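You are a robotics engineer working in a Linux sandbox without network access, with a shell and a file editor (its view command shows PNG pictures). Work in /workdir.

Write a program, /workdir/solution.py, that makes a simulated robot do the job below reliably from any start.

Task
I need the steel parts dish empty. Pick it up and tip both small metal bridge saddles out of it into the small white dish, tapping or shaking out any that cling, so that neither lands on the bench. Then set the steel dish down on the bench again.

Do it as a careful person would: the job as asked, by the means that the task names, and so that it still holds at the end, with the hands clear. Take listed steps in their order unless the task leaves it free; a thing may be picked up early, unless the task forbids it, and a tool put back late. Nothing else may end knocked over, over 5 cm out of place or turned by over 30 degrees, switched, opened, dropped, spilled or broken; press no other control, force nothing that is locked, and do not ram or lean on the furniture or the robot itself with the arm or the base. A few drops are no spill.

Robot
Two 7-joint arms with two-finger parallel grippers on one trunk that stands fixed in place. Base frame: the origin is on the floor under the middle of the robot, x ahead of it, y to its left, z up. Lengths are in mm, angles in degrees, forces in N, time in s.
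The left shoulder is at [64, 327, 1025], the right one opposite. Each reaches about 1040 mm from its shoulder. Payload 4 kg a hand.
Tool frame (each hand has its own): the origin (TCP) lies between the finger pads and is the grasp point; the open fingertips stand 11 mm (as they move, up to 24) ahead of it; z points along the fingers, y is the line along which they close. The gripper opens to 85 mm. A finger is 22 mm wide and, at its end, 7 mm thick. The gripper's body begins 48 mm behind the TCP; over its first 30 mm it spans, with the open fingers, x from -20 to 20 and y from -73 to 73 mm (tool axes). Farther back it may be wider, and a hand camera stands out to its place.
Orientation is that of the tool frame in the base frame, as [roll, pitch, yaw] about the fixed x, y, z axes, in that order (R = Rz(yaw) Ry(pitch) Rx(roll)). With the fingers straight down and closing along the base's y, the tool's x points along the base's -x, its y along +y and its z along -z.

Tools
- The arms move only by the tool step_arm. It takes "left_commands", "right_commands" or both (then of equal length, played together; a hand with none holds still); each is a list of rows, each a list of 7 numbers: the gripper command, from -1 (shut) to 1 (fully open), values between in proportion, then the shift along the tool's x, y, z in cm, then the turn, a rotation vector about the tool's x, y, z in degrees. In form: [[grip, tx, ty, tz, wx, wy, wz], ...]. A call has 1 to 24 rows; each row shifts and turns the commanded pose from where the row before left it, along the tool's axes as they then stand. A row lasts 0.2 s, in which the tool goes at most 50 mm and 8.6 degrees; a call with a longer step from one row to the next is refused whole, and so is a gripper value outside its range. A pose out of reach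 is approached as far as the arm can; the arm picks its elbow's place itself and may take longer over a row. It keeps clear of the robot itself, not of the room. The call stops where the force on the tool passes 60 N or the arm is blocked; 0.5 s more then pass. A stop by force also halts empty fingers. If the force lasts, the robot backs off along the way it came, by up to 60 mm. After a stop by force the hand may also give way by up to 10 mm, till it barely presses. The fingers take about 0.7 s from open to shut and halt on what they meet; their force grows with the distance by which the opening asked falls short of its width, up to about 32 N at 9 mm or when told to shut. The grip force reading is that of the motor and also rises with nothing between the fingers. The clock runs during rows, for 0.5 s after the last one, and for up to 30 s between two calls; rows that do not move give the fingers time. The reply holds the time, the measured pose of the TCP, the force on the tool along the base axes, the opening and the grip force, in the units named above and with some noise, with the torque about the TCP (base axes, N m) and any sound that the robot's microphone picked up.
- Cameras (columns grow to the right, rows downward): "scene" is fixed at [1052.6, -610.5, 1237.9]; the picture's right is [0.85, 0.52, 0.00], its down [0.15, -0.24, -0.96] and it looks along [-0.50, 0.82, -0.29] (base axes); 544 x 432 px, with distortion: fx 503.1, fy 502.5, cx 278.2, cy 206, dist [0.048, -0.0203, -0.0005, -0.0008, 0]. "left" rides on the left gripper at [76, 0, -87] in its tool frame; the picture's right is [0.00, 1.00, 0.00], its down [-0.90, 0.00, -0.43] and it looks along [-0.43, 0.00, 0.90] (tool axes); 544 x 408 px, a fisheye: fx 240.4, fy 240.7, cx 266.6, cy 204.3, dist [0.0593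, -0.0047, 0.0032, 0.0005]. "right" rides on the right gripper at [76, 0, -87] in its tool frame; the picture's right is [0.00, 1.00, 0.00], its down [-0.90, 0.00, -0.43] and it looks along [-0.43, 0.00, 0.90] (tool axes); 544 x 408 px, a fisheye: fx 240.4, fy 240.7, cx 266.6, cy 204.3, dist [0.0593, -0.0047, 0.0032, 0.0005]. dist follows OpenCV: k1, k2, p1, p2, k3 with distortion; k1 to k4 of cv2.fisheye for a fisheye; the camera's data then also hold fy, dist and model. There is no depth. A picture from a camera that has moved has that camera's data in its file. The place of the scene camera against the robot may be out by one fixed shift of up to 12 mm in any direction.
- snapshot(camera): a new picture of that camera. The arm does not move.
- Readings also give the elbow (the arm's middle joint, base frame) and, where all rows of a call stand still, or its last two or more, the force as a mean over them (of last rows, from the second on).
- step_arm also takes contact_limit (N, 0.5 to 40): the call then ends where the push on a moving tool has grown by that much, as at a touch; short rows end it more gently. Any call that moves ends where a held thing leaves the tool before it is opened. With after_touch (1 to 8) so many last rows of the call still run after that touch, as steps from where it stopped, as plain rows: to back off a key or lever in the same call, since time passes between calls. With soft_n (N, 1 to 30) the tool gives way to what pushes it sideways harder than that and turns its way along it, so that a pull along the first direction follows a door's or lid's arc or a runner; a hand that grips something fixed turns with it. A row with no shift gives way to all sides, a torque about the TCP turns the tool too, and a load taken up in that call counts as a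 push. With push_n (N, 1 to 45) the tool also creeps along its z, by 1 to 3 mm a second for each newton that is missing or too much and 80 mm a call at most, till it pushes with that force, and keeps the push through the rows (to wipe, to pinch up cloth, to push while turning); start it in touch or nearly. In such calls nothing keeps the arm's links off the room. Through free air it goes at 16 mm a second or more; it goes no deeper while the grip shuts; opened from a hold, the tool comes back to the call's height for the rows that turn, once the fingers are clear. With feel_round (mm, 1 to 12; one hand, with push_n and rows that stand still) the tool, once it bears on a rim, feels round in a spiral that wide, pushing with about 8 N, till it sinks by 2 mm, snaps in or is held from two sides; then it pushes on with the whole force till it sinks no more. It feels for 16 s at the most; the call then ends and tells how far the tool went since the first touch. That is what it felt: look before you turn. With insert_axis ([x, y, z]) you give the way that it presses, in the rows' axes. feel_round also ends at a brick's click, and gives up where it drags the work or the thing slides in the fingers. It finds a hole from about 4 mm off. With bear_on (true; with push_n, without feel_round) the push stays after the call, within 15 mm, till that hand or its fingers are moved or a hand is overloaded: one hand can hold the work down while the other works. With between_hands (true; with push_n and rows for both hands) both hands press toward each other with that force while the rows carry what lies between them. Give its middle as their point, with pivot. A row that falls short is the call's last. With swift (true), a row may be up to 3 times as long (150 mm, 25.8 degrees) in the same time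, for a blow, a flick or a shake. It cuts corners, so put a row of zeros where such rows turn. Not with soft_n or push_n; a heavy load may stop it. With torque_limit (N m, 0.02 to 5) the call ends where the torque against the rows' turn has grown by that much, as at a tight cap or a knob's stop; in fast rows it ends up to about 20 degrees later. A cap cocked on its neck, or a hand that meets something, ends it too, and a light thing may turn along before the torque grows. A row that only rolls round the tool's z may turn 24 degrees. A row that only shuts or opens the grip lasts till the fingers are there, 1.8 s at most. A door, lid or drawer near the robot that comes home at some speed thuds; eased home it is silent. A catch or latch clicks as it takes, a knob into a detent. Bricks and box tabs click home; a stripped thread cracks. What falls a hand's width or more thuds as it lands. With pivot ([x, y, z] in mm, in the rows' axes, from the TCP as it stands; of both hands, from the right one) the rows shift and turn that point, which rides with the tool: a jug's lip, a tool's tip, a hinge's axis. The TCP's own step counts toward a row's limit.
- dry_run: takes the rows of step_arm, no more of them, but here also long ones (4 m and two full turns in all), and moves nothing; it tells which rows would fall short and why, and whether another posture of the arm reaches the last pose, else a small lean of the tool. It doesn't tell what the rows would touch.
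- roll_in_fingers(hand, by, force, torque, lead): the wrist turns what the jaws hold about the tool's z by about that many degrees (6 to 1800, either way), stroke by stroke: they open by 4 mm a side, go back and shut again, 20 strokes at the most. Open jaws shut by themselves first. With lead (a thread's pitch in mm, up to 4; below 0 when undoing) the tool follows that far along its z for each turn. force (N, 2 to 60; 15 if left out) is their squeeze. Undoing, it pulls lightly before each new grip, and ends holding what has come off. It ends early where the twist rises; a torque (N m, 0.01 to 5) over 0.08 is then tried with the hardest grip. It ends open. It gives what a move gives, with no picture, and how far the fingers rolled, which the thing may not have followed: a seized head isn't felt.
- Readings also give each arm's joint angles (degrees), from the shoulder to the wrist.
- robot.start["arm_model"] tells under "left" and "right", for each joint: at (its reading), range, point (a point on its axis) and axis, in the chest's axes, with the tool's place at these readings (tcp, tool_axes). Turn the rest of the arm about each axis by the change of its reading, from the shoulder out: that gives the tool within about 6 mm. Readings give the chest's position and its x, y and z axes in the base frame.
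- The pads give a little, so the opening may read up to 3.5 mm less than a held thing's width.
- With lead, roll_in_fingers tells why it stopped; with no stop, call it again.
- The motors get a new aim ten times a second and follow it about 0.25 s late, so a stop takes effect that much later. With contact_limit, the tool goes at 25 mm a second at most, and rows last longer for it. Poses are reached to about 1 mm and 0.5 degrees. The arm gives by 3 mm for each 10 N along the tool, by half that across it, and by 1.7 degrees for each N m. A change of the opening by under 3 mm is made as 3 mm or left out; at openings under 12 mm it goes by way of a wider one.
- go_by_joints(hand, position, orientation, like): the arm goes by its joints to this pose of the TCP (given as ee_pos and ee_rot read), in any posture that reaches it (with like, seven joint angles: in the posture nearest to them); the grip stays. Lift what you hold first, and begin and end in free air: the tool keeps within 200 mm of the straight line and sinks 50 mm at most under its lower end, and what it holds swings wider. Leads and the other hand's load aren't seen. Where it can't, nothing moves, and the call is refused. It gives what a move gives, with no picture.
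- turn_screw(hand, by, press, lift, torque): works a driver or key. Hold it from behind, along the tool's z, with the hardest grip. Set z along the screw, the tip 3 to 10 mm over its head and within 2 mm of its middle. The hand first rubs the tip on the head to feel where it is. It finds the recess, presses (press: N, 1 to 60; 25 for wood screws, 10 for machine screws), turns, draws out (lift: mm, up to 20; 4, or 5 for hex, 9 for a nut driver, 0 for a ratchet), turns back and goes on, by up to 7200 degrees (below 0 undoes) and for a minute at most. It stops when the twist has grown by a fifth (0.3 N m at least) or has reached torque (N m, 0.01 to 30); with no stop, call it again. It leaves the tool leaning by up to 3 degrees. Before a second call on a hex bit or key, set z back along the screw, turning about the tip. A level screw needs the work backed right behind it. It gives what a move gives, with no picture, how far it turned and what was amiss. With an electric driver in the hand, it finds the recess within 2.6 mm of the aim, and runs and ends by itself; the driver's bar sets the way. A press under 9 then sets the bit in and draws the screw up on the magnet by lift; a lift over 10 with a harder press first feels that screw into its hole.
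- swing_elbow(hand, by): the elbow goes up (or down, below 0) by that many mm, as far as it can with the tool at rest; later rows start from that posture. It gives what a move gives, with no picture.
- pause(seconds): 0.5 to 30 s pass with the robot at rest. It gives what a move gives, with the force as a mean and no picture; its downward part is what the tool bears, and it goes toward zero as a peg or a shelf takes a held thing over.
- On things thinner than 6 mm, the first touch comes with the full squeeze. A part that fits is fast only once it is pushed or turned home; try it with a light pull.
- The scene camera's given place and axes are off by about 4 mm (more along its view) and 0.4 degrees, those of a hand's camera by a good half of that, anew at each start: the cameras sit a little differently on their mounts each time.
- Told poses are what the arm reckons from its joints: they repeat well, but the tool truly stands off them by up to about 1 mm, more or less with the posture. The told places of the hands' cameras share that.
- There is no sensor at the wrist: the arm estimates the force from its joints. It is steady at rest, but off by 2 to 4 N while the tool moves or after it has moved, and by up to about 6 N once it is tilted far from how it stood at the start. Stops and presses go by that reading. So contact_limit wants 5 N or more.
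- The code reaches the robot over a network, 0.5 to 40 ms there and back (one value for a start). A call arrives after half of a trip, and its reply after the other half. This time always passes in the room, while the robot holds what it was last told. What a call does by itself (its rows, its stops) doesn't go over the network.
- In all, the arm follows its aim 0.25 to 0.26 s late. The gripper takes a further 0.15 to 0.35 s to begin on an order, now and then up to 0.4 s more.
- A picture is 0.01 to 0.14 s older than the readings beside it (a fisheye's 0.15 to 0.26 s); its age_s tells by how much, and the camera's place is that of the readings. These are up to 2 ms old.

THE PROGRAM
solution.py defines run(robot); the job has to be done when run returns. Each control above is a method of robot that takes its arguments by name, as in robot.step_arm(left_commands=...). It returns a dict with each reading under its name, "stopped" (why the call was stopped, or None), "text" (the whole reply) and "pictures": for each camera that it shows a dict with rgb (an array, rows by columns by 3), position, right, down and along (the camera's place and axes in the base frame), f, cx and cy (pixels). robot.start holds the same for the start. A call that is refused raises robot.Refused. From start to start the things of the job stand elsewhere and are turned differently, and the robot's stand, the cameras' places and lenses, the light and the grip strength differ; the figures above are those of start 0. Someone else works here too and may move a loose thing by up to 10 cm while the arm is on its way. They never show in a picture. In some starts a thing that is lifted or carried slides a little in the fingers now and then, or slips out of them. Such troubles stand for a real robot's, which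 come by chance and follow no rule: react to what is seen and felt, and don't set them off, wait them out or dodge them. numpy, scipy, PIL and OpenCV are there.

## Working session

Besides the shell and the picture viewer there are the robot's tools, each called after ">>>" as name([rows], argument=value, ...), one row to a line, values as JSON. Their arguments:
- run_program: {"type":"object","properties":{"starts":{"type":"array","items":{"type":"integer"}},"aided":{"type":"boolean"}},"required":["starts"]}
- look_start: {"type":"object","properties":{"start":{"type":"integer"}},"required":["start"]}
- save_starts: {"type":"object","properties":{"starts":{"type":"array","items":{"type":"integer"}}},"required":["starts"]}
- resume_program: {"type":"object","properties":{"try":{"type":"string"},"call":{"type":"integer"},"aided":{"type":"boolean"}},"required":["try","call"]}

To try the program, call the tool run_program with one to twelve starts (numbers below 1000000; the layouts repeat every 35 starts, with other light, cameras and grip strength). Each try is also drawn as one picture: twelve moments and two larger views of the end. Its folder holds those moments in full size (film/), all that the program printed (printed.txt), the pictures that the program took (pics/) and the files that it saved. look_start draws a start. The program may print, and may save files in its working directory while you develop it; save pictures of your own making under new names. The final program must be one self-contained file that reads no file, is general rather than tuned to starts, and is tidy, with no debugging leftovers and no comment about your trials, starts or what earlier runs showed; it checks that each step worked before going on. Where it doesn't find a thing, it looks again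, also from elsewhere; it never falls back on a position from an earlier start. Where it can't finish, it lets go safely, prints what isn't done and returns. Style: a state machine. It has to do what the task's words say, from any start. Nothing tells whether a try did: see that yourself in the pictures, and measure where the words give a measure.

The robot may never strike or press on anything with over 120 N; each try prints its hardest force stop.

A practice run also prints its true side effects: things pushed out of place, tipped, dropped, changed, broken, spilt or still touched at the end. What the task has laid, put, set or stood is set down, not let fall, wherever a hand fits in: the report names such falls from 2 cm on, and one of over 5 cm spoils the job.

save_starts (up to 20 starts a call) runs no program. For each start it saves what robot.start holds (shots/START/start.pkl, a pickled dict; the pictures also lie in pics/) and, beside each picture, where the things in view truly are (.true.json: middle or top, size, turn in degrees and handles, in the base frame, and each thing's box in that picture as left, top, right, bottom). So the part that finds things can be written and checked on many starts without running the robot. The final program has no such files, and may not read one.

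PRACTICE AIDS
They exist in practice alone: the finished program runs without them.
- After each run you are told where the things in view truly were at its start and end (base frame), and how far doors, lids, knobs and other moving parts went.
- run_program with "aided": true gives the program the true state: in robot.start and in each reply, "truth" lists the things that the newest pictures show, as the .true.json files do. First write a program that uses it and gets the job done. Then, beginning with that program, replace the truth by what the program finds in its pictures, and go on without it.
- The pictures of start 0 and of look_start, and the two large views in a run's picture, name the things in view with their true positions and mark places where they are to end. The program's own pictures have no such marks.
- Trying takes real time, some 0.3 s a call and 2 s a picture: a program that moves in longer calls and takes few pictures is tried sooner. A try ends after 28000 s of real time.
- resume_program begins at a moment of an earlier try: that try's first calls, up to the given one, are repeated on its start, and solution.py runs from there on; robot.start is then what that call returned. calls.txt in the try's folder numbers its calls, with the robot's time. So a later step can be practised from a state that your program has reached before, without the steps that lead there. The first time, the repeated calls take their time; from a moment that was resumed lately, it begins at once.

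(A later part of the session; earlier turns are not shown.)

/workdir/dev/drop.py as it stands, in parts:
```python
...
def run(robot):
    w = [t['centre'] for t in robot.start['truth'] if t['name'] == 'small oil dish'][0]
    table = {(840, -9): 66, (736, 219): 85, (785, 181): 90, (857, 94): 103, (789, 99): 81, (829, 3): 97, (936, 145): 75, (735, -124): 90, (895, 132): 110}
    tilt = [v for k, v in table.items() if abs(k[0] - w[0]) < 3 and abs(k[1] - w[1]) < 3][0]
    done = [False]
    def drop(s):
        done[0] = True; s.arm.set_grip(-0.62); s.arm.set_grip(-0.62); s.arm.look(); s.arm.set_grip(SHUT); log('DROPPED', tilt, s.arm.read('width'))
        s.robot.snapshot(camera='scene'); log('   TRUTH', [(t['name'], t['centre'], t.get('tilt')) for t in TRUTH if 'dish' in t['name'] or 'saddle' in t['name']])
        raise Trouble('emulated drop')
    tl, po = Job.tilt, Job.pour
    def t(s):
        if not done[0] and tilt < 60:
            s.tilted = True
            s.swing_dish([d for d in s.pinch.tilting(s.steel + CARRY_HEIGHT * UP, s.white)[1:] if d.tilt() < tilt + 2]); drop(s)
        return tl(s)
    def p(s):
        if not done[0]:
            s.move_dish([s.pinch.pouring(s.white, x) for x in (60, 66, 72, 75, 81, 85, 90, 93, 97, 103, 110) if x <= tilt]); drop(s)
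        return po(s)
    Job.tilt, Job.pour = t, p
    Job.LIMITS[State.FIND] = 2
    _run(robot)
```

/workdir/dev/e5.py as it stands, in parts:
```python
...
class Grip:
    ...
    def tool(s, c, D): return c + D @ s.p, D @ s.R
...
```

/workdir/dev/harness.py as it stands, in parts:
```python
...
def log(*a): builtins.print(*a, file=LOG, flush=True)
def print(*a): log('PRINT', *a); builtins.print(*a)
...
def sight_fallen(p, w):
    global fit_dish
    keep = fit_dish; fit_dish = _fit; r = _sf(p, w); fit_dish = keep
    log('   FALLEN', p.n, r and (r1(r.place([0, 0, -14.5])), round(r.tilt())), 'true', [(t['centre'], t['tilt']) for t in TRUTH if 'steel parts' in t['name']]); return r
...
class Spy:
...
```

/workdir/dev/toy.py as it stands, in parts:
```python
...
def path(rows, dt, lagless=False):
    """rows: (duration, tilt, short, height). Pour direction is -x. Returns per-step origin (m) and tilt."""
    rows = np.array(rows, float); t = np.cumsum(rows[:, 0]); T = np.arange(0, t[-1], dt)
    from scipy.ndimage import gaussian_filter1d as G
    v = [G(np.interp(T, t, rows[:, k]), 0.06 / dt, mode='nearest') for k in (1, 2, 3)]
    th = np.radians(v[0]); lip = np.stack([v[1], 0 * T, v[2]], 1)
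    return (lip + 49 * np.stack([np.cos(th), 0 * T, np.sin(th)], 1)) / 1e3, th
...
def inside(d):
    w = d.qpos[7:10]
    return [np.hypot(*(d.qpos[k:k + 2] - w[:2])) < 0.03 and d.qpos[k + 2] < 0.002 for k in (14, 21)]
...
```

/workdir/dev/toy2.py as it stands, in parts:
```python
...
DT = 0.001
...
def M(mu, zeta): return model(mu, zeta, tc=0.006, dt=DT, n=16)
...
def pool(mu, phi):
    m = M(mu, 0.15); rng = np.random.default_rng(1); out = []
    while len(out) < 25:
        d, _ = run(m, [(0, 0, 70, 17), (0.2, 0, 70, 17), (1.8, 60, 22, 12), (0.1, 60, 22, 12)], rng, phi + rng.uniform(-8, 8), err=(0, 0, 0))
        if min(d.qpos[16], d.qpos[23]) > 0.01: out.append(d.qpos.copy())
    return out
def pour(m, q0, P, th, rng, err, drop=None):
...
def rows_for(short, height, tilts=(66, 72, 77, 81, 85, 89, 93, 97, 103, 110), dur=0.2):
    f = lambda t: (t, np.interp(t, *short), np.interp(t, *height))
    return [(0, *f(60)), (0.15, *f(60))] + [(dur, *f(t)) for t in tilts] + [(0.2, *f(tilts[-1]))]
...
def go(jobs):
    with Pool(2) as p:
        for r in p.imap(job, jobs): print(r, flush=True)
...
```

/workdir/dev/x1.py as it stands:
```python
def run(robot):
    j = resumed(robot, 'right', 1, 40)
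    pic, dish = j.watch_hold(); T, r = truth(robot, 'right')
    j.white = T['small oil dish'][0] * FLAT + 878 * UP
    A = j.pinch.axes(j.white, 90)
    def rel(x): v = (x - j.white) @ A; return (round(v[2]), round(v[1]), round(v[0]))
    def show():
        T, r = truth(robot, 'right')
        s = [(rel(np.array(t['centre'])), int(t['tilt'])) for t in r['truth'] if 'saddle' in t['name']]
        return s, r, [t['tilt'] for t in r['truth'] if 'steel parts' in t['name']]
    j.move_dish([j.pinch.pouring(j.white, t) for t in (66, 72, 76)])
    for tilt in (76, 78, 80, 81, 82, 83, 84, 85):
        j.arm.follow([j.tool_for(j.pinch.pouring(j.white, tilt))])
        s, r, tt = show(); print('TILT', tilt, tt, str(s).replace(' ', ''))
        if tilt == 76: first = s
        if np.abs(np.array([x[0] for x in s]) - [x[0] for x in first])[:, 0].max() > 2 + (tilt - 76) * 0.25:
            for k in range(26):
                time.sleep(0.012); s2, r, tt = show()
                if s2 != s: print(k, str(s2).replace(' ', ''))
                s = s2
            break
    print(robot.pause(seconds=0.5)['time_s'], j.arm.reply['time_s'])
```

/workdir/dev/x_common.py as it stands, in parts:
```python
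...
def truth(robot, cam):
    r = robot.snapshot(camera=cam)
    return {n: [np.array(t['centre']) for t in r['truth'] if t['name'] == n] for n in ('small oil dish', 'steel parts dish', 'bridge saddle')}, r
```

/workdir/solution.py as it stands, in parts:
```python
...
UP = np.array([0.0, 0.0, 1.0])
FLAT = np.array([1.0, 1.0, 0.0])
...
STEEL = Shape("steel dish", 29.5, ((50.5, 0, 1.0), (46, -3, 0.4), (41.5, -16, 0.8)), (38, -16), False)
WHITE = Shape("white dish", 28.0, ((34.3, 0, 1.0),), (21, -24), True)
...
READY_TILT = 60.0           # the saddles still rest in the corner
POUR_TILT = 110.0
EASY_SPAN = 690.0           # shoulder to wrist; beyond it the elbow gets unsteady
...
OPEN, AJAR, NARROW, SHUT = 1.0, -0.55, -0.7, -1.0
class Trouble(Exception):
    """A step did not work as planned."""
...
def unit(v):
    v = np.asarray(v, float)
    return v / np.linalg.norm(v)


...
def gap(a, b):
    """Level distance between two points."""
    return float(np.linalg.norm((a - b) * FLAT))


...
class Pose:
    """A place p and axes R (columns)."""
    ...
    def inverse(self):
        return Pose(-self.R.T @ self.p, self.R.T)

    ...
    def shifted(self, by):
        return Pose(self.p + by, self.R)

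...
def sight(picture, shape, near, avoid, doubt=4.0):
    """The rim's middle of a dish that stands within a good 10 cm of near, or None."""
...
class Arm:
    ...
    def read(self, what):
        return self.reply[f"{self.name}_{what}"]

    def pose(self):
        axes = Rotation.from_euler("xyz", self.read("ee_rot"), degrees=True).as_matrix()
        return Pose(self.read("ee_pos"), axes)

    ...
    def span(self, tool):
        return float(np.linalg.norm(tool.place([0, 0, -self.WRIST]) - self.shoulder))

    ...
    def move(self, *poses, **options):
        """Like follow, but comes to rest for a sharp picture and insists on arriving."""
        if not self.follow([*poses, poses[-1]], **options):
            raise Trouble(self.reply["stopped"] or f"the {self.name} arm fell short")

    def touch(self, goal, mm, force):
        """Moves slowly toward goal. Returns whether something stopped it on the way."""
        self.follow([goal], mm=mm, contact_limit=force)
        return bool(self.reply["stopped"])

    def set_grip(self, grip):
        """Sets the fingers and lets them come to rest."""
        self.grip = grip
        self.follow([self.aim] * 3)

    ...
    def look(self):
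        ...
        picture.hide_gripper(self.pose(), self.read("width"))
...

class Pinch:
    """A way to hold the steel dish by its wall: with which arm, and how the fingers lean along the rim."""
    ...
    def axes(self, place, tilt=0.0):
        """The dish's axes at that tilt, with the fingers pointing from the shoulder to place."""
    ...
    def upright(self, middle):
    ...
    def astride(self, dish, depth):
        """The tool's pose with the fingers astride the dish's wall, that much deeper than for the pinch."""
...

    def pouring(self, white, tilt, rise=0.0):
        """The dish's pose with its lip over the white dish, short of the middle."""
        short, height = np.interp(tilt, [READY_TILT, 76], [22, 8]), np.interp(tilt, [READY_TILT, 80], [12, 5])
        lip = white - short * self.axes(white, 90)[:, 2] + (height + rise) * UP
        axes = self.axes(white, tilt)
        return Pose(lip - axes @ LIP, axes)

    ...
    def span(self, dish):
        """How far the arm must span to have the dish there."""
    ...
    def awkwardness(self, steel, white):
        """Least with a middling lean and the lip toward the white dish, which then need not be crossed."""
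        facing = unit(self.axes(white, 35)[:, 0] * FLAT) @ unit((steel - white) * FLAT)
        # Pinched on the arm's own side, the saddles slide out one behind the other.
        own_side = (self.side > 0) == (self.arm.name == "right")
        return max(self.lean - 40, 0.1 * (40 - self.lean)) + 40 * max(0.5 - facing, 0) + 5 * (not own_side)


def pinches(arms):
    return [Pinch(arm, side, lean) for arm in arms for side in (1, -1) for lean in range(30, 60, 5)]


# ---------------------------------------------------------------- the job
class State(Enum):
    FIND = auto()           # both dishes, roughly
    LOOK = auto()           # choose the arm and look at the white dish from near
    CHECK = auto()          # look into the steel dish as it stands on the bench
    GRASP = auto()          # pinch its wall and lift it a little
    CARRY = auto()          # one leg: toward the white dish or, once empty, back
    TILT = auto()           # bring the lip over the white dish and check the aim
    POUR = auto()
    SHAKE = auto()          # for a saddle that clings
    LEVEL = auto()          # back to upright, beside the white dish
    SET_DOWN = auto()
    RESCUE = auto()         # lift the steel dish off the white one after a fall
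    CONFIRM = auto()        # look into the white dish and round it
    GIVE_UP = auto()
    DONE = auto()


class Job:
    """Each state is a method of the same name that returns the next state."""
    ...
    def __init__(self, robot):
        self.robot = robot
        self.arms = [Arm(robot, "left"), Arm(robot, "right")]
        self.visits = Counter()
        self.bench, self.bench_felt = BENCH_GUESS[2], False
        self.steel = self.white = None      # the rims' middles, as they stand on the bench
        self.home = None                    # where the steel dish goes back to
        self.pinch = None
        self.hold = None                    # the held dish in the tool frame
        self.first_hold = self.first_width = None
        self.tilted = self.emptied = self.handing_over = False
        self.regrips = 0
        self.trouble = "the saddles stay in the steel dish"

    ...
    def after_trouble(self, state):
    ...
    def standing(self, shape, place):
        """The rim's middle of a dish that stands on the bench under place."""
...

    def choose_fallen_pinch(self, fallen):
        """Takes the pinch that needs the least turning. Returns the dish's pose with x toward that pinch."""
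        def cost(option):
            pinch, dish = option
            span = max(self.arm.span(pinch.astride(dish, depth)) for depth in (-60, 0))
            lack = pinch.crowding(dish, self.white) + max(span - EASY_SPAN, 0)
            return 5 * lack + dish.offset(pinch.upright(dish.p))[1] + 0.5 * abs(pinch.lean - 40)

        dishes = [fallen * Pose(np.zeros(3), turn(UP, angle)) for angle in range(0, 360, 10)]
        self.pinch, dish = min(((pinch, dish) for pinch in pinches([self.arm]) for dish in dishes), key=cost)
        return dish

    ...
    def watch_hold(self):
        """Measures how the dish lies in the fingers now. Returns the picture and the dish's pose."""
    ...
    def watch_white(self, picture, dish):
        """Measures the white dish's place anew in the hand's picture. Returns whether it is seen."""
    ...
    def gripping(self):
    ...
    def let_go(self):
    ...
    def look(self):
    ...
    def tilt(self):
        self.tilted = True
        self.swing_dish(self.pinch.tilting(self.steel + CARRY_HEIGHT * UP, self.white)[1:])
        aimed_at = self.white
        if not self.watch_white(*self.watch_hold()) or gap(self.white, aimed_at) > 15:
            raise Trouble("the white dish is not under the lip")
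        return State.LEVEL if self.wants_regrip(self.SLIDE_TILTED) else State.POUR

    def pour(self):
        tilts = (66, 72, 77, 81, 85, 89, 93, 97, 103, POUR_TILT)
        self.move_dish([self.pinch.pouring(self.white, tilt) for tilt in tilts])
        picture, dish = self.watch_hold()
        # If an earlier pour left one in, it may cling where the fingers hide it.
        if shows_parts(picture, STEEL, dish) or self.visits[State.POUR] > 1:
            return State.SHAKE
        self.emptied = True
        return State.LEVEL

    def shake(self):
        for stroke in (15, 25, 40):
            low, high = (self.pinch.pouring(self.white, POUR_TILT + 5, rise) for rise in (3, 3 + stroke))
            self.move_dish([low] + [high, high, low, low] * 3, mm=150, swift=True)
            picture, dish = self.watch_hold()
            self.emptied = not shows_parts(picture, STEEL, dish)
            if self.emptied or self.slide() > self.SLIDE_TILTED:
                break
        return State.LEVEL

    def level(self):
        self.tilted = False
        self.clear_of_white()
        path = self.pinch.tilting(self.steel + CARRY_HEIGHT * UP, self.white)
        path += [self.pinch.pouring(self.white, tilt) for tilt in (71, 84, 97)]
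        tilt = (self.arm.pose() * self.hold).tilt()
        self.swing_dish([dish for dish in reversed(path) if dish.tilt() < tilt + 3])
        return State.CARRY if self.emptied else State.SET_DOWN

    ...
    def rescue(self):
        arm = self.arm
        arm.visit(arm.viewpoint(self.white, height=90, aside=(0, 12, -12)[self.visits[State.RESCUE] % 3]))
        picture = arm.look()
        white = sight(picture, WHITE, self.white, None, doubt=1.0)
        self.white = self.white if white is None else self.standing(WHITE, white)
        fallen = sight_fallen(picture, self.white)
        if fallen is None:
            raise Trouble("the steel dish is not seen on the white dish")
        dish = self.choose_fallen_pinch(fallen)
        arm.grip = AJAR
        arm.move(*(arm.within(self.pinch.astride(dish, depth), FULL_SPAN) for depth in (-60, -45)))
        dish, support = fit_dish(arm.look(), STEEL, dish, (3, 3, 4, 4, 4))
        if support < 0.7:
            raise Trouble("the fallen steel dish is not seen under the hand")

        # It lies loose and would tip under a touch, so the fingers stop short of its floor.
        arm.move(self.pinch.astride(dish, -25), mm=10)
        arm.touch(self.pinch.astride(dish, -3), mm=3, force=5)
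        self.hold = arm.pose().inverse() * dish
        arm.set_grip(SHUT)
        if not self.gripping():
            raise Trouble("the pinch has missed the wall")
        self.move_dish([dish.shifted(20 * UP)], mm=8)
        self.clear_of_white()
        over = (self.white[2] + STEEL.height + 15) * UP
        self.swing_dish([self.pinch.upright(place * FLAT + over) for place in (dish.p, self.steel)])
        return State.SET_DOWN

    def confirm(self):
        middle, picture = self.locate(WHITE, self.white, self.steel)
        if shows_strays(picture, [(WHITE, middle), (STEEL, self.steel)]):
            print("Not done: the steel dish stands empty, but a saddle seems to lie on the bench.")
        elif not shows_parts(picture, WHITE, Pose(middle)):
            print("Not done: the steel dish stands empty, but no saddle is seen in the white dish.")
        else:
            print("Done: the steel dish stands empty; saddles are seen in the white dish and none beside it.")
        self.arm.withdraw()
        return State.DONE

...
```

```bash
cd /workdir && cat > dev/clear.py <<'E'
import numpy as np
from scipy.spatial import cKDTree
prof = np.array([(50.5, 0), (50.5, -1.5), (48, -3.5), (43, -20.5), (31, -21), (30, -29.5), (0, -29.5)])
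pts = np.vstack([np.linspace(a, b, 14) for a, b in zip(prof, prof[1:])]); a = np.radians(np.arange(100, 261, 1.))
S = np.array([(r * np.cos(t), r * np.sin(t), z) for r, z in pts for t in a]); tree = cKDTree(S)
b = np.radians(np.arange(0, 360, 2.)); Wp = np.vstack([np.stack([r * np.cos(b), r * np.sin(b), 0 * b + z], 1) for r, z in ((34.3, 0), (31.5, 0), (30, -4), (28.5, -8))])
def clear(tilt, short, h):
    t = np.radians(tilt); R = np.array([[np.cos(t), 0, -np.sin(t)], [0, 1, 0], [np.sin(t), 0, np.cos(t)]])
    o = np.array([short, 0, h]) + 49 * R[:, 0]
    return tree.query((Wp - o) @ R)[0].min()
def lowest(tilt, short, c=4):
    for h in np.arange(25, -12, -0.5):
        if clear(tilt, short, h) < c: return h + 0.5
if __name__ == '__main__':
    print('tilt  ', (22, 15, 8, 0, -4, -8, -12))
    for t in (60, 66, 72, 78, 84, 90, 100, 110, 125): print(t, [float(lowest(t, s)) for s in (22, 15, 8, 0, -4, -8, -12)])
E
python3 dev/clear.py
cat > dev/toy3.py <<'E'
from toy2 import *
def mk(s, h, tilts=(60, 66, 72, 77, 81, 85, 89, 93, 97, 103, 110), dur=0.2):
    rows = [(0, 60, 22, 12), (0.15, 60, 22, 12)]
    return rows + [(dur, t, np.interp(t, [60, 68], [(22 + s) / 2 - 3, s]), np.interp(t, [60, 66, 78], [8, max(3, h + 3), h])) for t in tilts] + [(0.2, tilts[-1], s, h)]
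J = []
for phi in (15, 60):
    for s, h in ((0, -3), (-5, -2), (-10, 0), (-14, 1)): J.append((f'short {s} h {h}', mk(s, h), phi, 400))
    J.append(('short -5 h -2 fast', mk(-5, -2, (60, 66, 74, 82, 90, 98, 106, 114)), phi, 400))
    J.append(('short -5 h -2 swift', mk(-5, -2, (60, 66, 72, 92, 112, 125)), phi, 400))
    J.append(('short -5 h -2 slow', mk(-5, -2, (60, 66, 70, 73, 75, 77, 79, 81, 83, 85, 87, 90, 93, 96, 99, 103, 110)), phi, 400))
go(J)
E
cd dev && time python3 toy3.py
```

```text
tilt   (22, 15, 8, 0, -4, -8, -12)
60 [7.5, 9.0, 8.5, 5.0, 3.5, 2.0, 1.0]
66 [6.0, 7.0, 6.5, 2.5, 1.0, -0.5, -2.0]
72 [4.5, 5.0, 4.5, 0.0, -1.5, -3.0, -2.5]
78 [3.5, 3.0, 2.0, -2.5, -4.0, -3.5, -3.0]
84 [2.5, 1.5, -0.5, -4.0, -4.0, -3.5, -3.0]
90 [2.0, -0.5, -3.0, -4.5, -4.0, -3.5, -2.5]
100 [1.5, -1.5, -3.5, -4.0, -4.0, -3.0, -2.0]
110 [1.0, -2.0, -3.5, -4.0, -3.5, -2.5, -1.5]
125 [1.0, -1.5, -3.0, -2.5, -2.0, -1.5, -0.5]
short 0 h -3                 phi 15 out   3.2% (far/side/near [8 5 0]) stay 0 peak50/90/98 [-4.  4. 11.]
short -5 h -2                phi 15 out   2.8% (far/side/near [5 5 1]) stay 0 peak50/90/98 [-5.  3. 12.]
short -10 h 0                phi 15 out   2.0% (far/side/near [5 2 1]) stay 1 peak50/90/98 [-6. -0.  7.]
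short -14 h 1                phi 15 out   6.2% (far/side/near [17  8  0]) stay 0 peak50/90/98 [-7. -1.  5.]
short -5 h -2 fast           phi 15 out   2.8% (far/side/near [2 7 2]) stay 0 peak50/90/98 [-5.  3.  8.]
short -5 h -2 swift          phi 15 out   3.2% (far/side/near [5 6 2]) stay 2 peak50/90/98 [-6.  3. 12.]
short -5 h -2 slow           phi 15 out   2.8% (far/side/near [4 7 0]) stay 0 peak50/90/98 [-4.  3. 11.]
short 0 h -3                 phi 60 out   1.8% (far/side/near [4 3 0]) stay 1 peak50/90/98 [-5.  1.  7.]
short -5 h -2                phi 60 out   2.5% (far/side/near [3 4 3]) stay 1 peak50/90/98 [-6.  2.  8.]
short -10 h 0                phi 60 out   3.2% (far/side/near [10  3  0]) stay 1 peak50/90/98 [-7. -1.  4.]
short -14 h 1                phi 60 out  14.2% (far/side/near [50  6  1]) stay 2 peak50/90/98 [-6. -1.  5.]
short -5 h -2 fast           phi 60 out   2.0% (far/side/near [5 2 1]) stay 5 peak50/90/98 [-6.  1.  7.]
short -5 h -2 swift          phi 60 out   4.0% (far/side/near [9 5 2]) stay 0 peak50/90/98 [-7.  1.  9.]
short -5 h -2 slow           phi 60 out   1.5% (far/side/near [5 1 0]) stay 0 peak50/90/98 [-4.  2.  7.]
real	4m55.054s
user	9m6.422s
sys	0m0.175s
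```

```bash
cd /workdir && cat > dev/toy4.py <<'E'
from toy2 import *
from collections import Counter
def mk(s, h, end=110):
    tilts = [t for t in (60, 66, 72, 77, 81, 85, 89, 93, 97, 103, 110) if t <= end]
    rows = [(0, 60, 22, 12), (0.15, 60, 22, 12)]
    return rows + [(0.2, t, np.interp(t, [60, 68], [(22 + s) / 2 - 3, s]), np.interp(t, [60, 66, 78], [8, max(3, h + 3), h])) for t in tilts] + [(0.4, tilts[-1], s, h)]
OLD = rows_for(([60, 76], [22, 8]), ([60, 80], [12, 5])) + [(0.2, 110, 8, 5)]
def classify(d):
    Rs, Rw = (Rot.from_quat(d.qpos[[k + 1, k + 2, k + 3, k]]) for k in (3, 10))
    ts, tw = (math.degrees(math.acos(np.clip(R.as_matrix()[2, 2], -1, 1))) for R in (Rs, Rw))
    if tw > 15 or np.hypot(*d.qpos[7:9]) > 0.05: return 'WHITE'
    for k, ok in zip((14, 21), inside(d)):
        q = Rs.inv().apply(d.qpos[k:k + 3] - d.qpos[:3])
        if not ok and not (np.hypot(*q[:2]) < 0.046 and -0.017 < q[2] < 0.003): return 'SPILL'
    if ts > 120: return 'OVER'
    if ts > 62: return 'edge'
    if ts < 4 and d.qpos[2] < 0.006: return 'bench'
    return 'top' if ts < 15 and d.qpos[2] > 0.02 else 'lean'
def djob(a):
    name, rows, n = a; P, th = path(rows, DT); rng = np.random.default_rng(5); bins = {}
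    for i in range(n):
        mu = (0.25, 0.4, 0.55)[i % 3]; m = M(mu, 0.25); q = pool(mu, 15); t = rng.uniform(0.02, len(P) * DT - 0.01)
        d, pk = pour(m, q[rng.integers(len(q))], P, th, rng, (1.5, 1.5, 1.0), drop=t)
        bins.setdefault(int(np.searchsorted([61, 75, 90, 102], math.degrees(th[int(t / DT)]))), Counter())[classify(d)] += 1
    return name + ''.join(f'\n   {("60", "61-75", "75-90", "90-102", "102+")[b]:7s}{dict(bins[b])}' for b in sorted(bins))
if __name__ == '__main__':
    with Pool(2) as p:
        for r in p.imap(djob, [('old', OLD, 300), ('0,-3', mk(0, -3), 300), ('-4,-3', mk(-4, -3), 300), ('4,-2', mk(4, -2), 300)]): print(r)
E
cd dev && time python3 toy4.py
```

```text
old
   60     {'bench': 17, 'SPILL': 3}
   61-75  {'bench': 45, 'lean': 6, 'SPILL': 15}
   75-90  {'SPILL': 52, 'lean': 31, 'bench': 2}
   90-102 {'lean': 53, 'SPILL': 7}
   102+   {'lean': 69}
0,-3
   60     {'bench': 28, 'SPILL': 13, 'lean': 3}
   61-75  {'SPILL': 42, 'lean': 15}
   75-90  {'SPILL': 56, 'lean': 25}
   90-102 {'lean': 47, 'SPILL': 6}
   102+   {'lean': 65}
-4,-3
   60     {'lean': 8, 'bench': 26, 'SPILL': 10}
   61-75  {'SPILL': 44, 'lean': 13}
   75-90  {'SPILL': 62, 'lean': 19}
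   90-102 {'lean': 49, 'SPILL': 4}
   102+   {'lean': 64, 'OVER': 1}
4,-2
   60     {'bench': 36, 'SPILL': 6, 'lean': 2}
   61-75  {'SPILL': 31, 'lean': 23, 'bench': 2, 'top': 1}
   75-90  {'SPILL': 48, 'lean': 33}
   90-102 {'lean': 47, 'SPILL': 5, 'bench': 1}
   102+   {'lean': 65}
real	1m52.453s
user	3m31.149s
sys	0m0.183s
```

```bash
cd /workdir && for d in $(grep -l DROPPED runs/*/log.txt); do echo "${d%/log.txt} $(grep -h DROPPED $d | awk '{print $2}') $(grep -h 'TRUTH' $d | head -1 | sed "s/steel parts dish/S/; s/small oil dish/W/; s/bridge saddle/b/g; s/\.0//g; s/[' ]//g; s/TRUTH//") | $(grep -h PRINT $d | tail -1 | cut -c7-60)"; done; ls runs/023_start2044/pics | grep png | sed -n 15,32p | tr '\n' ' '
```

```text
runs/013_start100 110 [(S,[885,139,889],10),(W,[885,139,864],0)] | Not done: emptying the steel dish (white dish not foun
runs/013_start101 60 [(S,[909,-40,865],0),(W,[821,7,864],0),(b,[902,-30,869],90),(b,[902,-17,869],90)] | Done: the saddles are in the white dish and the steel 
runs/013_start102 50 [(S,[897,29,865],0),(W,[789,99,864],0),(b,[869,32,867],180),(b,[999,1,855],90)] | Not done: the steel dish stands empty, but no saddle i
runs/013_start96 75 [(S,[955,102,873],19),(W,[928,161,864],0),(b,[970,79,866],19),(b,[957,61,870],129)] | Not done: emptying the steel dish (steel dish not foun
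runs/013_start98 35 [(S,[918,-40,865],0),(W,[857,94,864],0),(b,[931,-64,867],180),(b,[932,-51,867],180)] | Done: the saddles are in the white dish and the steel 
runs/013_start99 90 [(S,[762,-139,878],33),(W,[708,-110,864],0),(b,[695,-108,857],180),(b,[708,-98,857],180)] | Not done: emptying the steel dish (steel dish not foun
runs/014_start100 110 [(S,[884,147,893],14),(W,[882,155,864],0)] | Done: the saddles are in the white dish and the steel 
runs/014_start101 97 [(S,[868,-69,889],9),(W,[868,-70,864],0)] | Done: the saddles are in the white dish and the steel 
runs/014_start102 81 [(S,[816,89,880],40),(W,[764,105,864],0),(b,[840,87,862],140),(b,[869,51,853],180)] | Not done: emptying the steel dish (the right arm fell 
runs/014_start96 75 [(S,[956,99,873],17),(W,[929,162,864],0),(b,[981,67,870],136),(b,[969,64,870],53)] | Done: the saddles are in the white dish and the steel 
runs/014_start98 103 [(S,[848,93,889],6),(W,[848,93,864],0)] | Done: the saddles are in the white dish and the steel 
runs/014_start99 90 [(S,[770,-153,878],35),(W,[720,-120,864],0),(b,[728,-121,859],90),(b,[714,-134,859],90)] | Done: the saddles are in the white dish and the steel 
runs/015_start102 81 [(S,[830,82,879],37),(W,[777,106,864],0),(b,[785,93,859],90),(b,[903,67,855],90)] | Done: the saddles are in the white dish and the steel 
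runs/015_start104 90 [(S,[836,166,865],0),(W,[778,187,878],74),(b,[778,184,860],97)] | Not done: emptying the steel dish (the steel dish is n
runs/015_start95 66 [(S,[904,-47,865],0),(W,[827,0,864],0),(b,[915,-27,870],140),(b,[903,-18,867],0)] | Done: the saddles are in the white dish and the steel 
runs/015_start97 85 [(S,[785,204,879],38),(W,[729,216,864],0),(b,[725,217,857],180),(b,[722,212,863],180)] | Done: the saddles are in the white dish and the steel 
037_left.png 039_left.png 041_left.png 043_left.png 046_left.png 053_left.png 055_left.png 058_left.png 064_left.png 066_left.png 069_left.png 071_left.png 073_left.png 075_left.png 078_left.png 080_left.png 082_left.png 085_left.png 
```

```bash
cd /workdir && ls src && cp -r src dev/src_v019 && python3 - <<'E'
import glob
def sub(old, new):
    hits = [f for f in glob.glob('src/*.py') if old in open(f).read()]
    assert len(hits) == 1, (old, hits)
    s = open(hits[0]).read(); assert s.count(old) == 1, old
    open(hits[0], 'w').write(s.replace(old, new))
sub('''        """The dish's pose with its lip over the white dish, short of the middle."""
        short, height = np.interp(tilt, [READY_TILT, 76], [22, 8]), np.interp(tilt, [READY_TILT, 80], [12, 5])
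''', '''        """The dish's pose with its lip over the white dish. Saddles bounce, so the lip dips in as it tips."""
        tilts = [READY_TILT, 64, 70, 77, 86]
        short, height = np.interp(tilt, tilts, [22, 9, 2, 2, 2]), np.interp(tilt, tilts, [12, 9, 3, -1, -3])
''')
sub('''        tilts = (66, 72, 77, 81, 85, 89, 93, 97, 103, POUR_TILT)
''', '''        tilts = (64, 70, 76, 82, 88, 94, 99, 104, POUR_TILT)
''')
sub('for rise in (3, 3 + stroke))', 'for rise in (7, 7 + stroke))')
sub('path += [self.pinch.pouring(self.white, tilt) for tilt in (71, 84, 97)]', 'path += [self.pinch.pouring(self.white, tilt, rise=8) for tilt in (71, 84, 97)]')
sub('''    RESCUE = auto()         # lift the steel dish off the white one after a fall
''', '''    RESCUE = auto()         # see how the steel dish lies after a fall on the white one
    LIFT_OFF = auto()       # if it lies on top
    DRAW_OUT = auto()       # if it leans: draw the white dish from under it
''')
sub('''        self.home = None                    # where the steel dish goes back to
''', '''        self.home = None                    # where the steel dish goes back to
        self.aimed_at = None                # where the white dish stood when tipping began
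        self.fallen = None                  # the steel dish's pose after a fall
''')
sub('''        aimed_at = self.white
        if not self.watch_white(*self.watch_hold()) or gap(self.white, aimed_at) > 15:
''', '''        if not self.watch_white(*self.watch_hold()) or gap(self.white, self.aimed_at) > 15:
''')
sub('''        self.tilted = True
        self.swing_dish''', '''        self.tilted, self.aimed_at = True, self.white
        self.swing_dish''')
sub('''    def choose_fallen_pinch(self, fallen):''', '''    def choose_fallen_pinch(self):''')
sub('''[fallen * Pose(np.zeros(3)''', '''[self.fallen * Pose(np.zeros(3)''')
sub('''        fallen = sight_fallen(picture, self.white)
        if fallen is None:
            raise Trouble("the steel dish is not seen on the white dish")
        dish = self.choose_fallen_pinch(fallen)
''', '''        self.fallen = sight_fallen(picture, self.white)
        if self.fallen is None:
            raise Trouble("the steel dish is not seen on the white dish")
        return State.LIFT_OFF if gap(self.fallen.p, self.white) < 40 else State.DRAW_OUT

    def lift_off(self):
        arm = self.arm
        dish = self.choose_fallen_pinch()
''')
sub('''    def confirm(self):
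''', '''    def draw_out(self):
        """Lets the leaning steel dish sink to the bench, then puts the white dish back in its place."""
        arm, away = self.arm, unit((self.white - self.fallen.p) * FLAT)
        self.pinch = min(pinches([arm]), key=lambda pinch: pinch.white_cost(self.white, away))
        arm.grip = AJAR
        arm.move(self.pinch.astride_white(self.white, -45))
        middle = sight(arm.look(), WHITE, self.white, None, doubt=1.0)
        if middle is None or gap(middle, self.white) > 10:
            raise Trouble("the white dish is no longer under the hand")
        self.white = self.standing(WHITE, middle)
        place = self.aimed_at if gap(self.aimed_at, self.white) < 45 else self.white

        try:
            arm.move(self.pinch.astride_white(self.white, -25), mm=10)
            arm.touch(self.pinch.astride_white(self.white, -5), mm=3, force=5)
            arm.set_grip(SHUT)
            if not self.gripping():
                raise Trouble("the pinch has missed the white dish's wall")
            drawn, back = arm.aim.shifted(45 * away), arm.aim.shifted((place - self.white) * FLAT)
            # Raised a little, it pushes the steel dish aside instead of wedging under its rim.
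            arm.move(drawn.shifted(UP), drawn.shifted(6 * UP), back.shifted(6 * UP), mm=6)
            arm.touch(back.shifted(-10 * UP), mm=2, force=6)
        finally:
            self.let_go()
        self.white = self.standing(WHITE, place)
        self.steel = self.standing(STEEL, place - (STEEL.radius + WHITE.radius) * away)
        return State.LOOK

    def confirm(self):
''')
sub('''    def pouring(self, white, tilt, rise=0.0):
''', '''    def astride_white(self, white, depth):
        """The same for the white dish, whose wall leans alike."""
        return self.astride(self.upright(white) * Pose([WHITE.radius - STEEL.radius, 0, 0]), depth)

    def pouring(self, white, tilt, rise=0.0):
''')
sub('''5 * (not own_side)
''', '''5 * (not own_side)

    def white_cost(self, white, free_side):
        """Least for a pinch of the white dish that is in easy reach and on its free side."""
        lack = max(self.arm.span(self.astride_white(white, -45)) - EASY_SPAN, 0)
        return lack + 0.5 * abs(self.lean - 40) - 40 * self.axes(white)[:, 0] @ free_side
''')
E
cat > dev/x2.py <<'E'

# ---- from the moment of a fall
def run(robot):
    j = Job(Spy(robot)); arm = j.arms[0]; arm.resting = False; arm.grip = SHUT
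    j.pinch = Pinch(arm, 1, 50); j.white = j.aimed_at = np.array([907., 167, 878]); j.steel = np.array([905., 47, 879.5]); j.home = np.array([900., -150, 879.5])
    j.bench_felt = True; j.tilted = True; j.visits.update({State.FIND: 1, State.TILT: 1, State.POUR: 1}); j.hold = j.pinch.tool.inverse()
    j.arms[1].rest = j.arms[1].pose()
    state = State.SET_DOWN
    try:
        for _ in range(25):
            if state is State.DONE: break
            j.visits[state] += 1
            try: state = getattr(j, state.name.lower())()
            except (Trouble, robot.Refused) as t: print('Trouble', state.name, t); state = j.after_trouble(state)
    except Exception: log(traceback.format_exc()); builtins.print('CRASH')
    for p in PICS:
        cv2.putText(p.im, f'{p.n} {p.tag}', (5, 395), 0, 0.6, (0, 255, 255), 1); cv2.imwrite(f'ov_{p.n:02d}.jpg', p.im, [1, 92])
E
python3 - <<'E'
import sys; sys.path.insert(0,'/workdir/dev')
from clear import *
for t in (60,62,64,67,70,73,77,80,86,95,110):
    T=[60,64,70,77,86]; print(t, round(clear(t, np.interp(t,T,[22,9,2,2,2]), np.interp(t,T,[12,9,3,-1,-3])),1), end='; ')
E
cat src/*.py dev/harness.py dev/x2.py > solution.py; python3 -m py_compile solution.py
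```

```text
10_head.py
20_geom.py
30_pic.py
40_rims.py
50_arm.py
60_job.py
60 8.7; 62 6.5; 64 5.6; 67 5.3; 70 5.1; 73 4.7; 77 4.2; 80 4.7; 86 5.0; 95 5.2; 110 4.9; 
```

>>> resume_program(try="023_start2044", call=50, aided=true)

```text
start 2044: the program ran to its end; ended at 177 s after 99 calls; force stops 0; side effects: none; picture: runs/026_start2044/film.png
truly, at the start (base frame, mm): steel parts dish middle [900.0, -150.0, 865.0], turned -90.0 degrees; small oil dish middle [907.0, 167.0, 864.0], turned -112.0 degrees; bridge saddle middle [900.0, -165.0, 867.0], turned -90.0 degrees; bridge saddle middle [900.0, -135.0, 867.0], turned -90.0 degrees
truly, at the end (base frame, mm): steel parts dish middle [897.0, -147.0, 865.0], turned 12.0 degrees; small oil dish middle [900.0, 171.0, 864.0], turned -111.0 degrees; bridge saddle middle [915.0, 173.0, 859.0], turned -177.0 degrees; bridge saddle middle [902.0, 169.0, 857.0], turned -159.0 degrees; stained rag middle [1128.0, 196.0, 880.0], its own corners [[1111.0, 288.0, 854.0], [1077.0, 116.0, 855.0], [1150.0, 107.0, 857.0], [1178.0, 256.0, 853.0]], 71% lying open; maple offcut middle [1138.0, 204.0, 880.0], turned -100.0 degrees; yellow duster middle [892.0, 468.0, 851.0], its own corners [[758.0, 605.0, 851.0], [754.0, 345.0, 851.0], [1017.0, 338.0, 851.0], [1021.0, 598.0, 851.0]], 100% lying open; truss rod wrench middle [1136.0, 44.0, 858.0], turned -90.0 degrees; low e tuning key middle [1142.0, 362.0, 884.0], turned to 0.0 degrees (shut 0.0, open 360.0); neck rest middle [1200.0, 152.0, 877.0], turned -90.0 degrees; a string tuning key middle [1146.0, 398.0, 884.0], turned to 0.0 degrees (shut 0.0, open 360.0); felt polishing wheel middle [1217.0, 85.0, 867.0], turned to -0.0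 degrees (shut 0.0, open 360.0); d string tuning key middle [1149.0, 434.0, 884.0], turned to 0.0 degrees (shut 0.0, open 360.0); black bench mat middle [1233.0, 234.0, 851.0], turned -90.0 degrees; small oil bottle middle [1269.0, 142.0, 878.0], turned -90.0 degrees
truly, parts that move: fan rotor turns from 0 (shut) to 360 (open) degrees: -0 at the start, -0 to -0 on the way, -0 at the end; fan head turns from -20 (shut) to 20 (open) degrees: 0 at the start, 0 to 0 on the way, 0 at the end; low e tuning key turns from 0 (shut) to 360 (open) degrees: 0 at the start, 0 to 0 on the way, 0 at the end; a string tuning key turns from 0 (shut) to 360 (open) degrees: 0 at the start, 0 to 0 on the way, 0 at the end; felt polishing wheel turns from 0 (shut) to 360 (open) degrees: -0 at the start, -0 to -0 on the way, -0 at the end; d string tuning key turns from 0 (shut) to 360 (open) degrees: 0 at the start, 0 to 0 on the way, 0 at the end
The steel dish fell while tipped; a saddle may have been thrown out of sight.
Trouble CHECK the steel dish is not seen standing where it was
Trouble CARRY stopped in row 6 (left hand): the held thing left the tool; the commanded pose is now the measured one
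The steel dish has slid in the fingers; setting it down for a new grip.
Done: the steel dish stands empty; saddles are seen in the white dish and none beside it.
```

```bash
cd /workdir && grep -A24 '^RESCUE' runs/026_start2044/log.txt | cut -c1-170; cat dev/show.sh
```

```text
RESCUE t 77.1
   mv l 78.9 True [0.6, 0.2] [6, 47, -20, 70, 56, 31, -56] F [-1.0, 0.7, -0.5] 
   rim 8 white [901.3, 172.3, 878.0] score 0.67
   fit 8 white [901.3, 171.5, 878.4] d [-0.1, -0.8, 0.4] tilt 0 sup 0.96
   FALLEN 8 ([942.9, 123.4, 875.1], 30) true [([940.0, 126.0, 878.0], 32)]
   pinch left 1 40 False
DRAW_OUT t 78.9
   mv l 83.9 True [1.3, 0.2] [-6, 55, -29, 62, 44, 26, -54] F [0.1, 0.8, -1.0] 
   rim 9 white [904.3, 170.0, 878.0] score 0.75
   fit 9 white [903.1, 170.7, 879.8] d [-1.2, 0.7, 1.8] tilt 0 sup 1.0
   mv l 86.1 True [1.3, 0.3] [-4, 57, -27, 62, 44, 24, -55] F [-0.2, 1.7, -0.5] 
   mv l 88.1 True [1.0, 0.1] [-4, 58, -27, 63, 48, 22, -58] F [1.0, 1.3, -0.5] 
   mv l 89.8 True [0.7, 0.3] [-4, 58, -27, 63, 48, 22, -58] F [0.9, 1.1, 0.2] 
   mv l 94.1 True [1.2, 0.1] [-4, 59, -27, 61, 46, 24, -57] F [-1.3, 2.9, -1.1] 
   mv l 96.3 False [10.4, 0.5] [-3, 59, -26, 62, 46, 22, -58] F [-0.5, 2.3, -2.3] stopped in row 8 (left hand): the force on the tool changed by as much as was asked; the
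   mv l 97.9 True [0.6, 0.5] [-3, 59, -26, 62, 46, 23, -58] F [1.7, 1.8, -0.2] 
   mv l 99.4 True [1.2, 0.5] [-5, 56, -30, 60, 43, 28, -53] F [-0.3, 0.8, -1.4] 
LOOK t 99.4
   mv l 101.3 True [1.0, 0.5] [-4, 52, -31, 67, 52, 27, -34] F [-1.6, 0.0, -0.1] 
   rim 10 white [904.0, 167.0, 878.0] score 0.76
   fit 10 white [903.7, 167.2, 880.0] d [-0.3, 0.2, 2.0] tilt 0 sup 1.0
   mv l 102.6 True [0.6, 0.5] [3, 51, -24, 67, 55, 29, -49] F [0.2, 1.0, -2.0] 
   rim 11 white [903.7, 165.7, 878.0] score 0.75
   fit 11 white [903.3, 165.6, 880.4] d [-0.4, -0.1, 2.4] tilt 0 sup 1.0
   LOCATED white views 2 err [[0.3, -2.4]]
#!/bin/bash
grep -v 'rim\|fit' $1/log.txt | sed 's/\[[-0-9, ]*\] F.*\]//; s/stopped in row/row/; s/the force on.*//' | awk '/^(GRASP|SET_DOWN|LOOK|CHECK)/{g=1} /^(CARRY|TILT)/{g=0} !(g&&/ mv /)' | cut -c1-130 | tr -s ' ' | tr '\n' ';' | sed 's/;\([A-Z][A-Z]\)/\n\1/g; s/\.0//g'
```

View /workdir/runs/026_start2044/film.png

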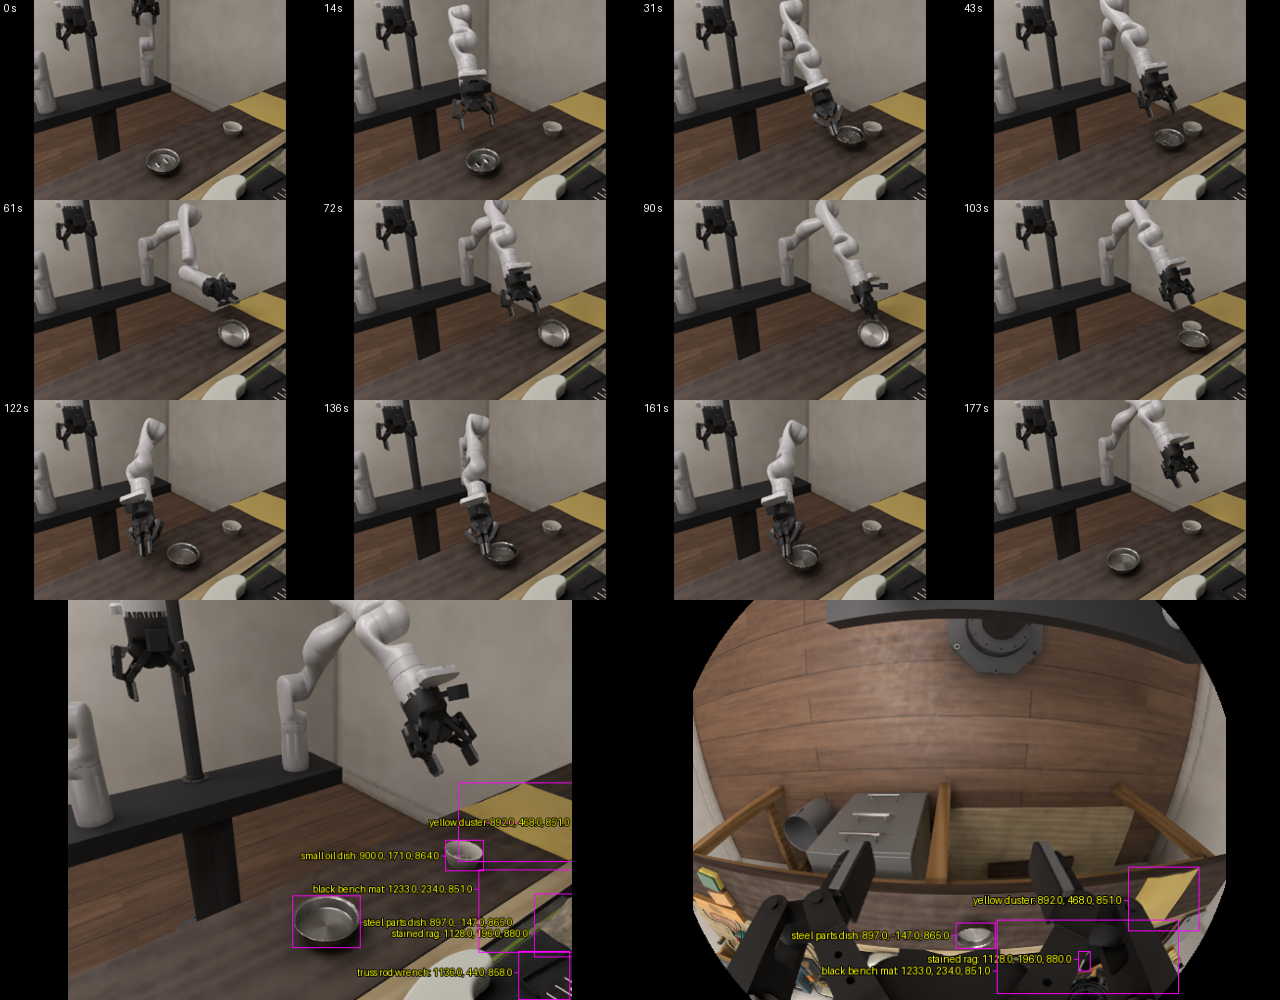

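```bash
cd /workdir && python3 - <<'E'
s=open('dev/drop.py').read()
s=s.replace("table = {(840, -9): 66, (736, 219): 85, (785, 181): 90, (857, 94): 103, (789, 99): 81, (829, 3): 97, (936, 145): 75, (735, -124): 90, (895, 132): 110}",
 "table = {(840, -9): 94, (736, 219): 99, (785, 181): 94, (857, 94): 104, (789, 99): 88, (829, 3): 110, (936, 145): 94, (735, -124): 99, (895, 132): 88}")
s=s.replace("(60, 66, 72, 75, 81, 85, 90, 93, 97, 103, 110)","(64, 70, 76, 82, 88, 94, 99, 104, 110)")
open('dev/drop.py','w').write(s)
E
cat src/*.py dev/harness.py dev/drop.py > solution.py; python3 -m py_compile solution.py
```

```text
(no output)
```

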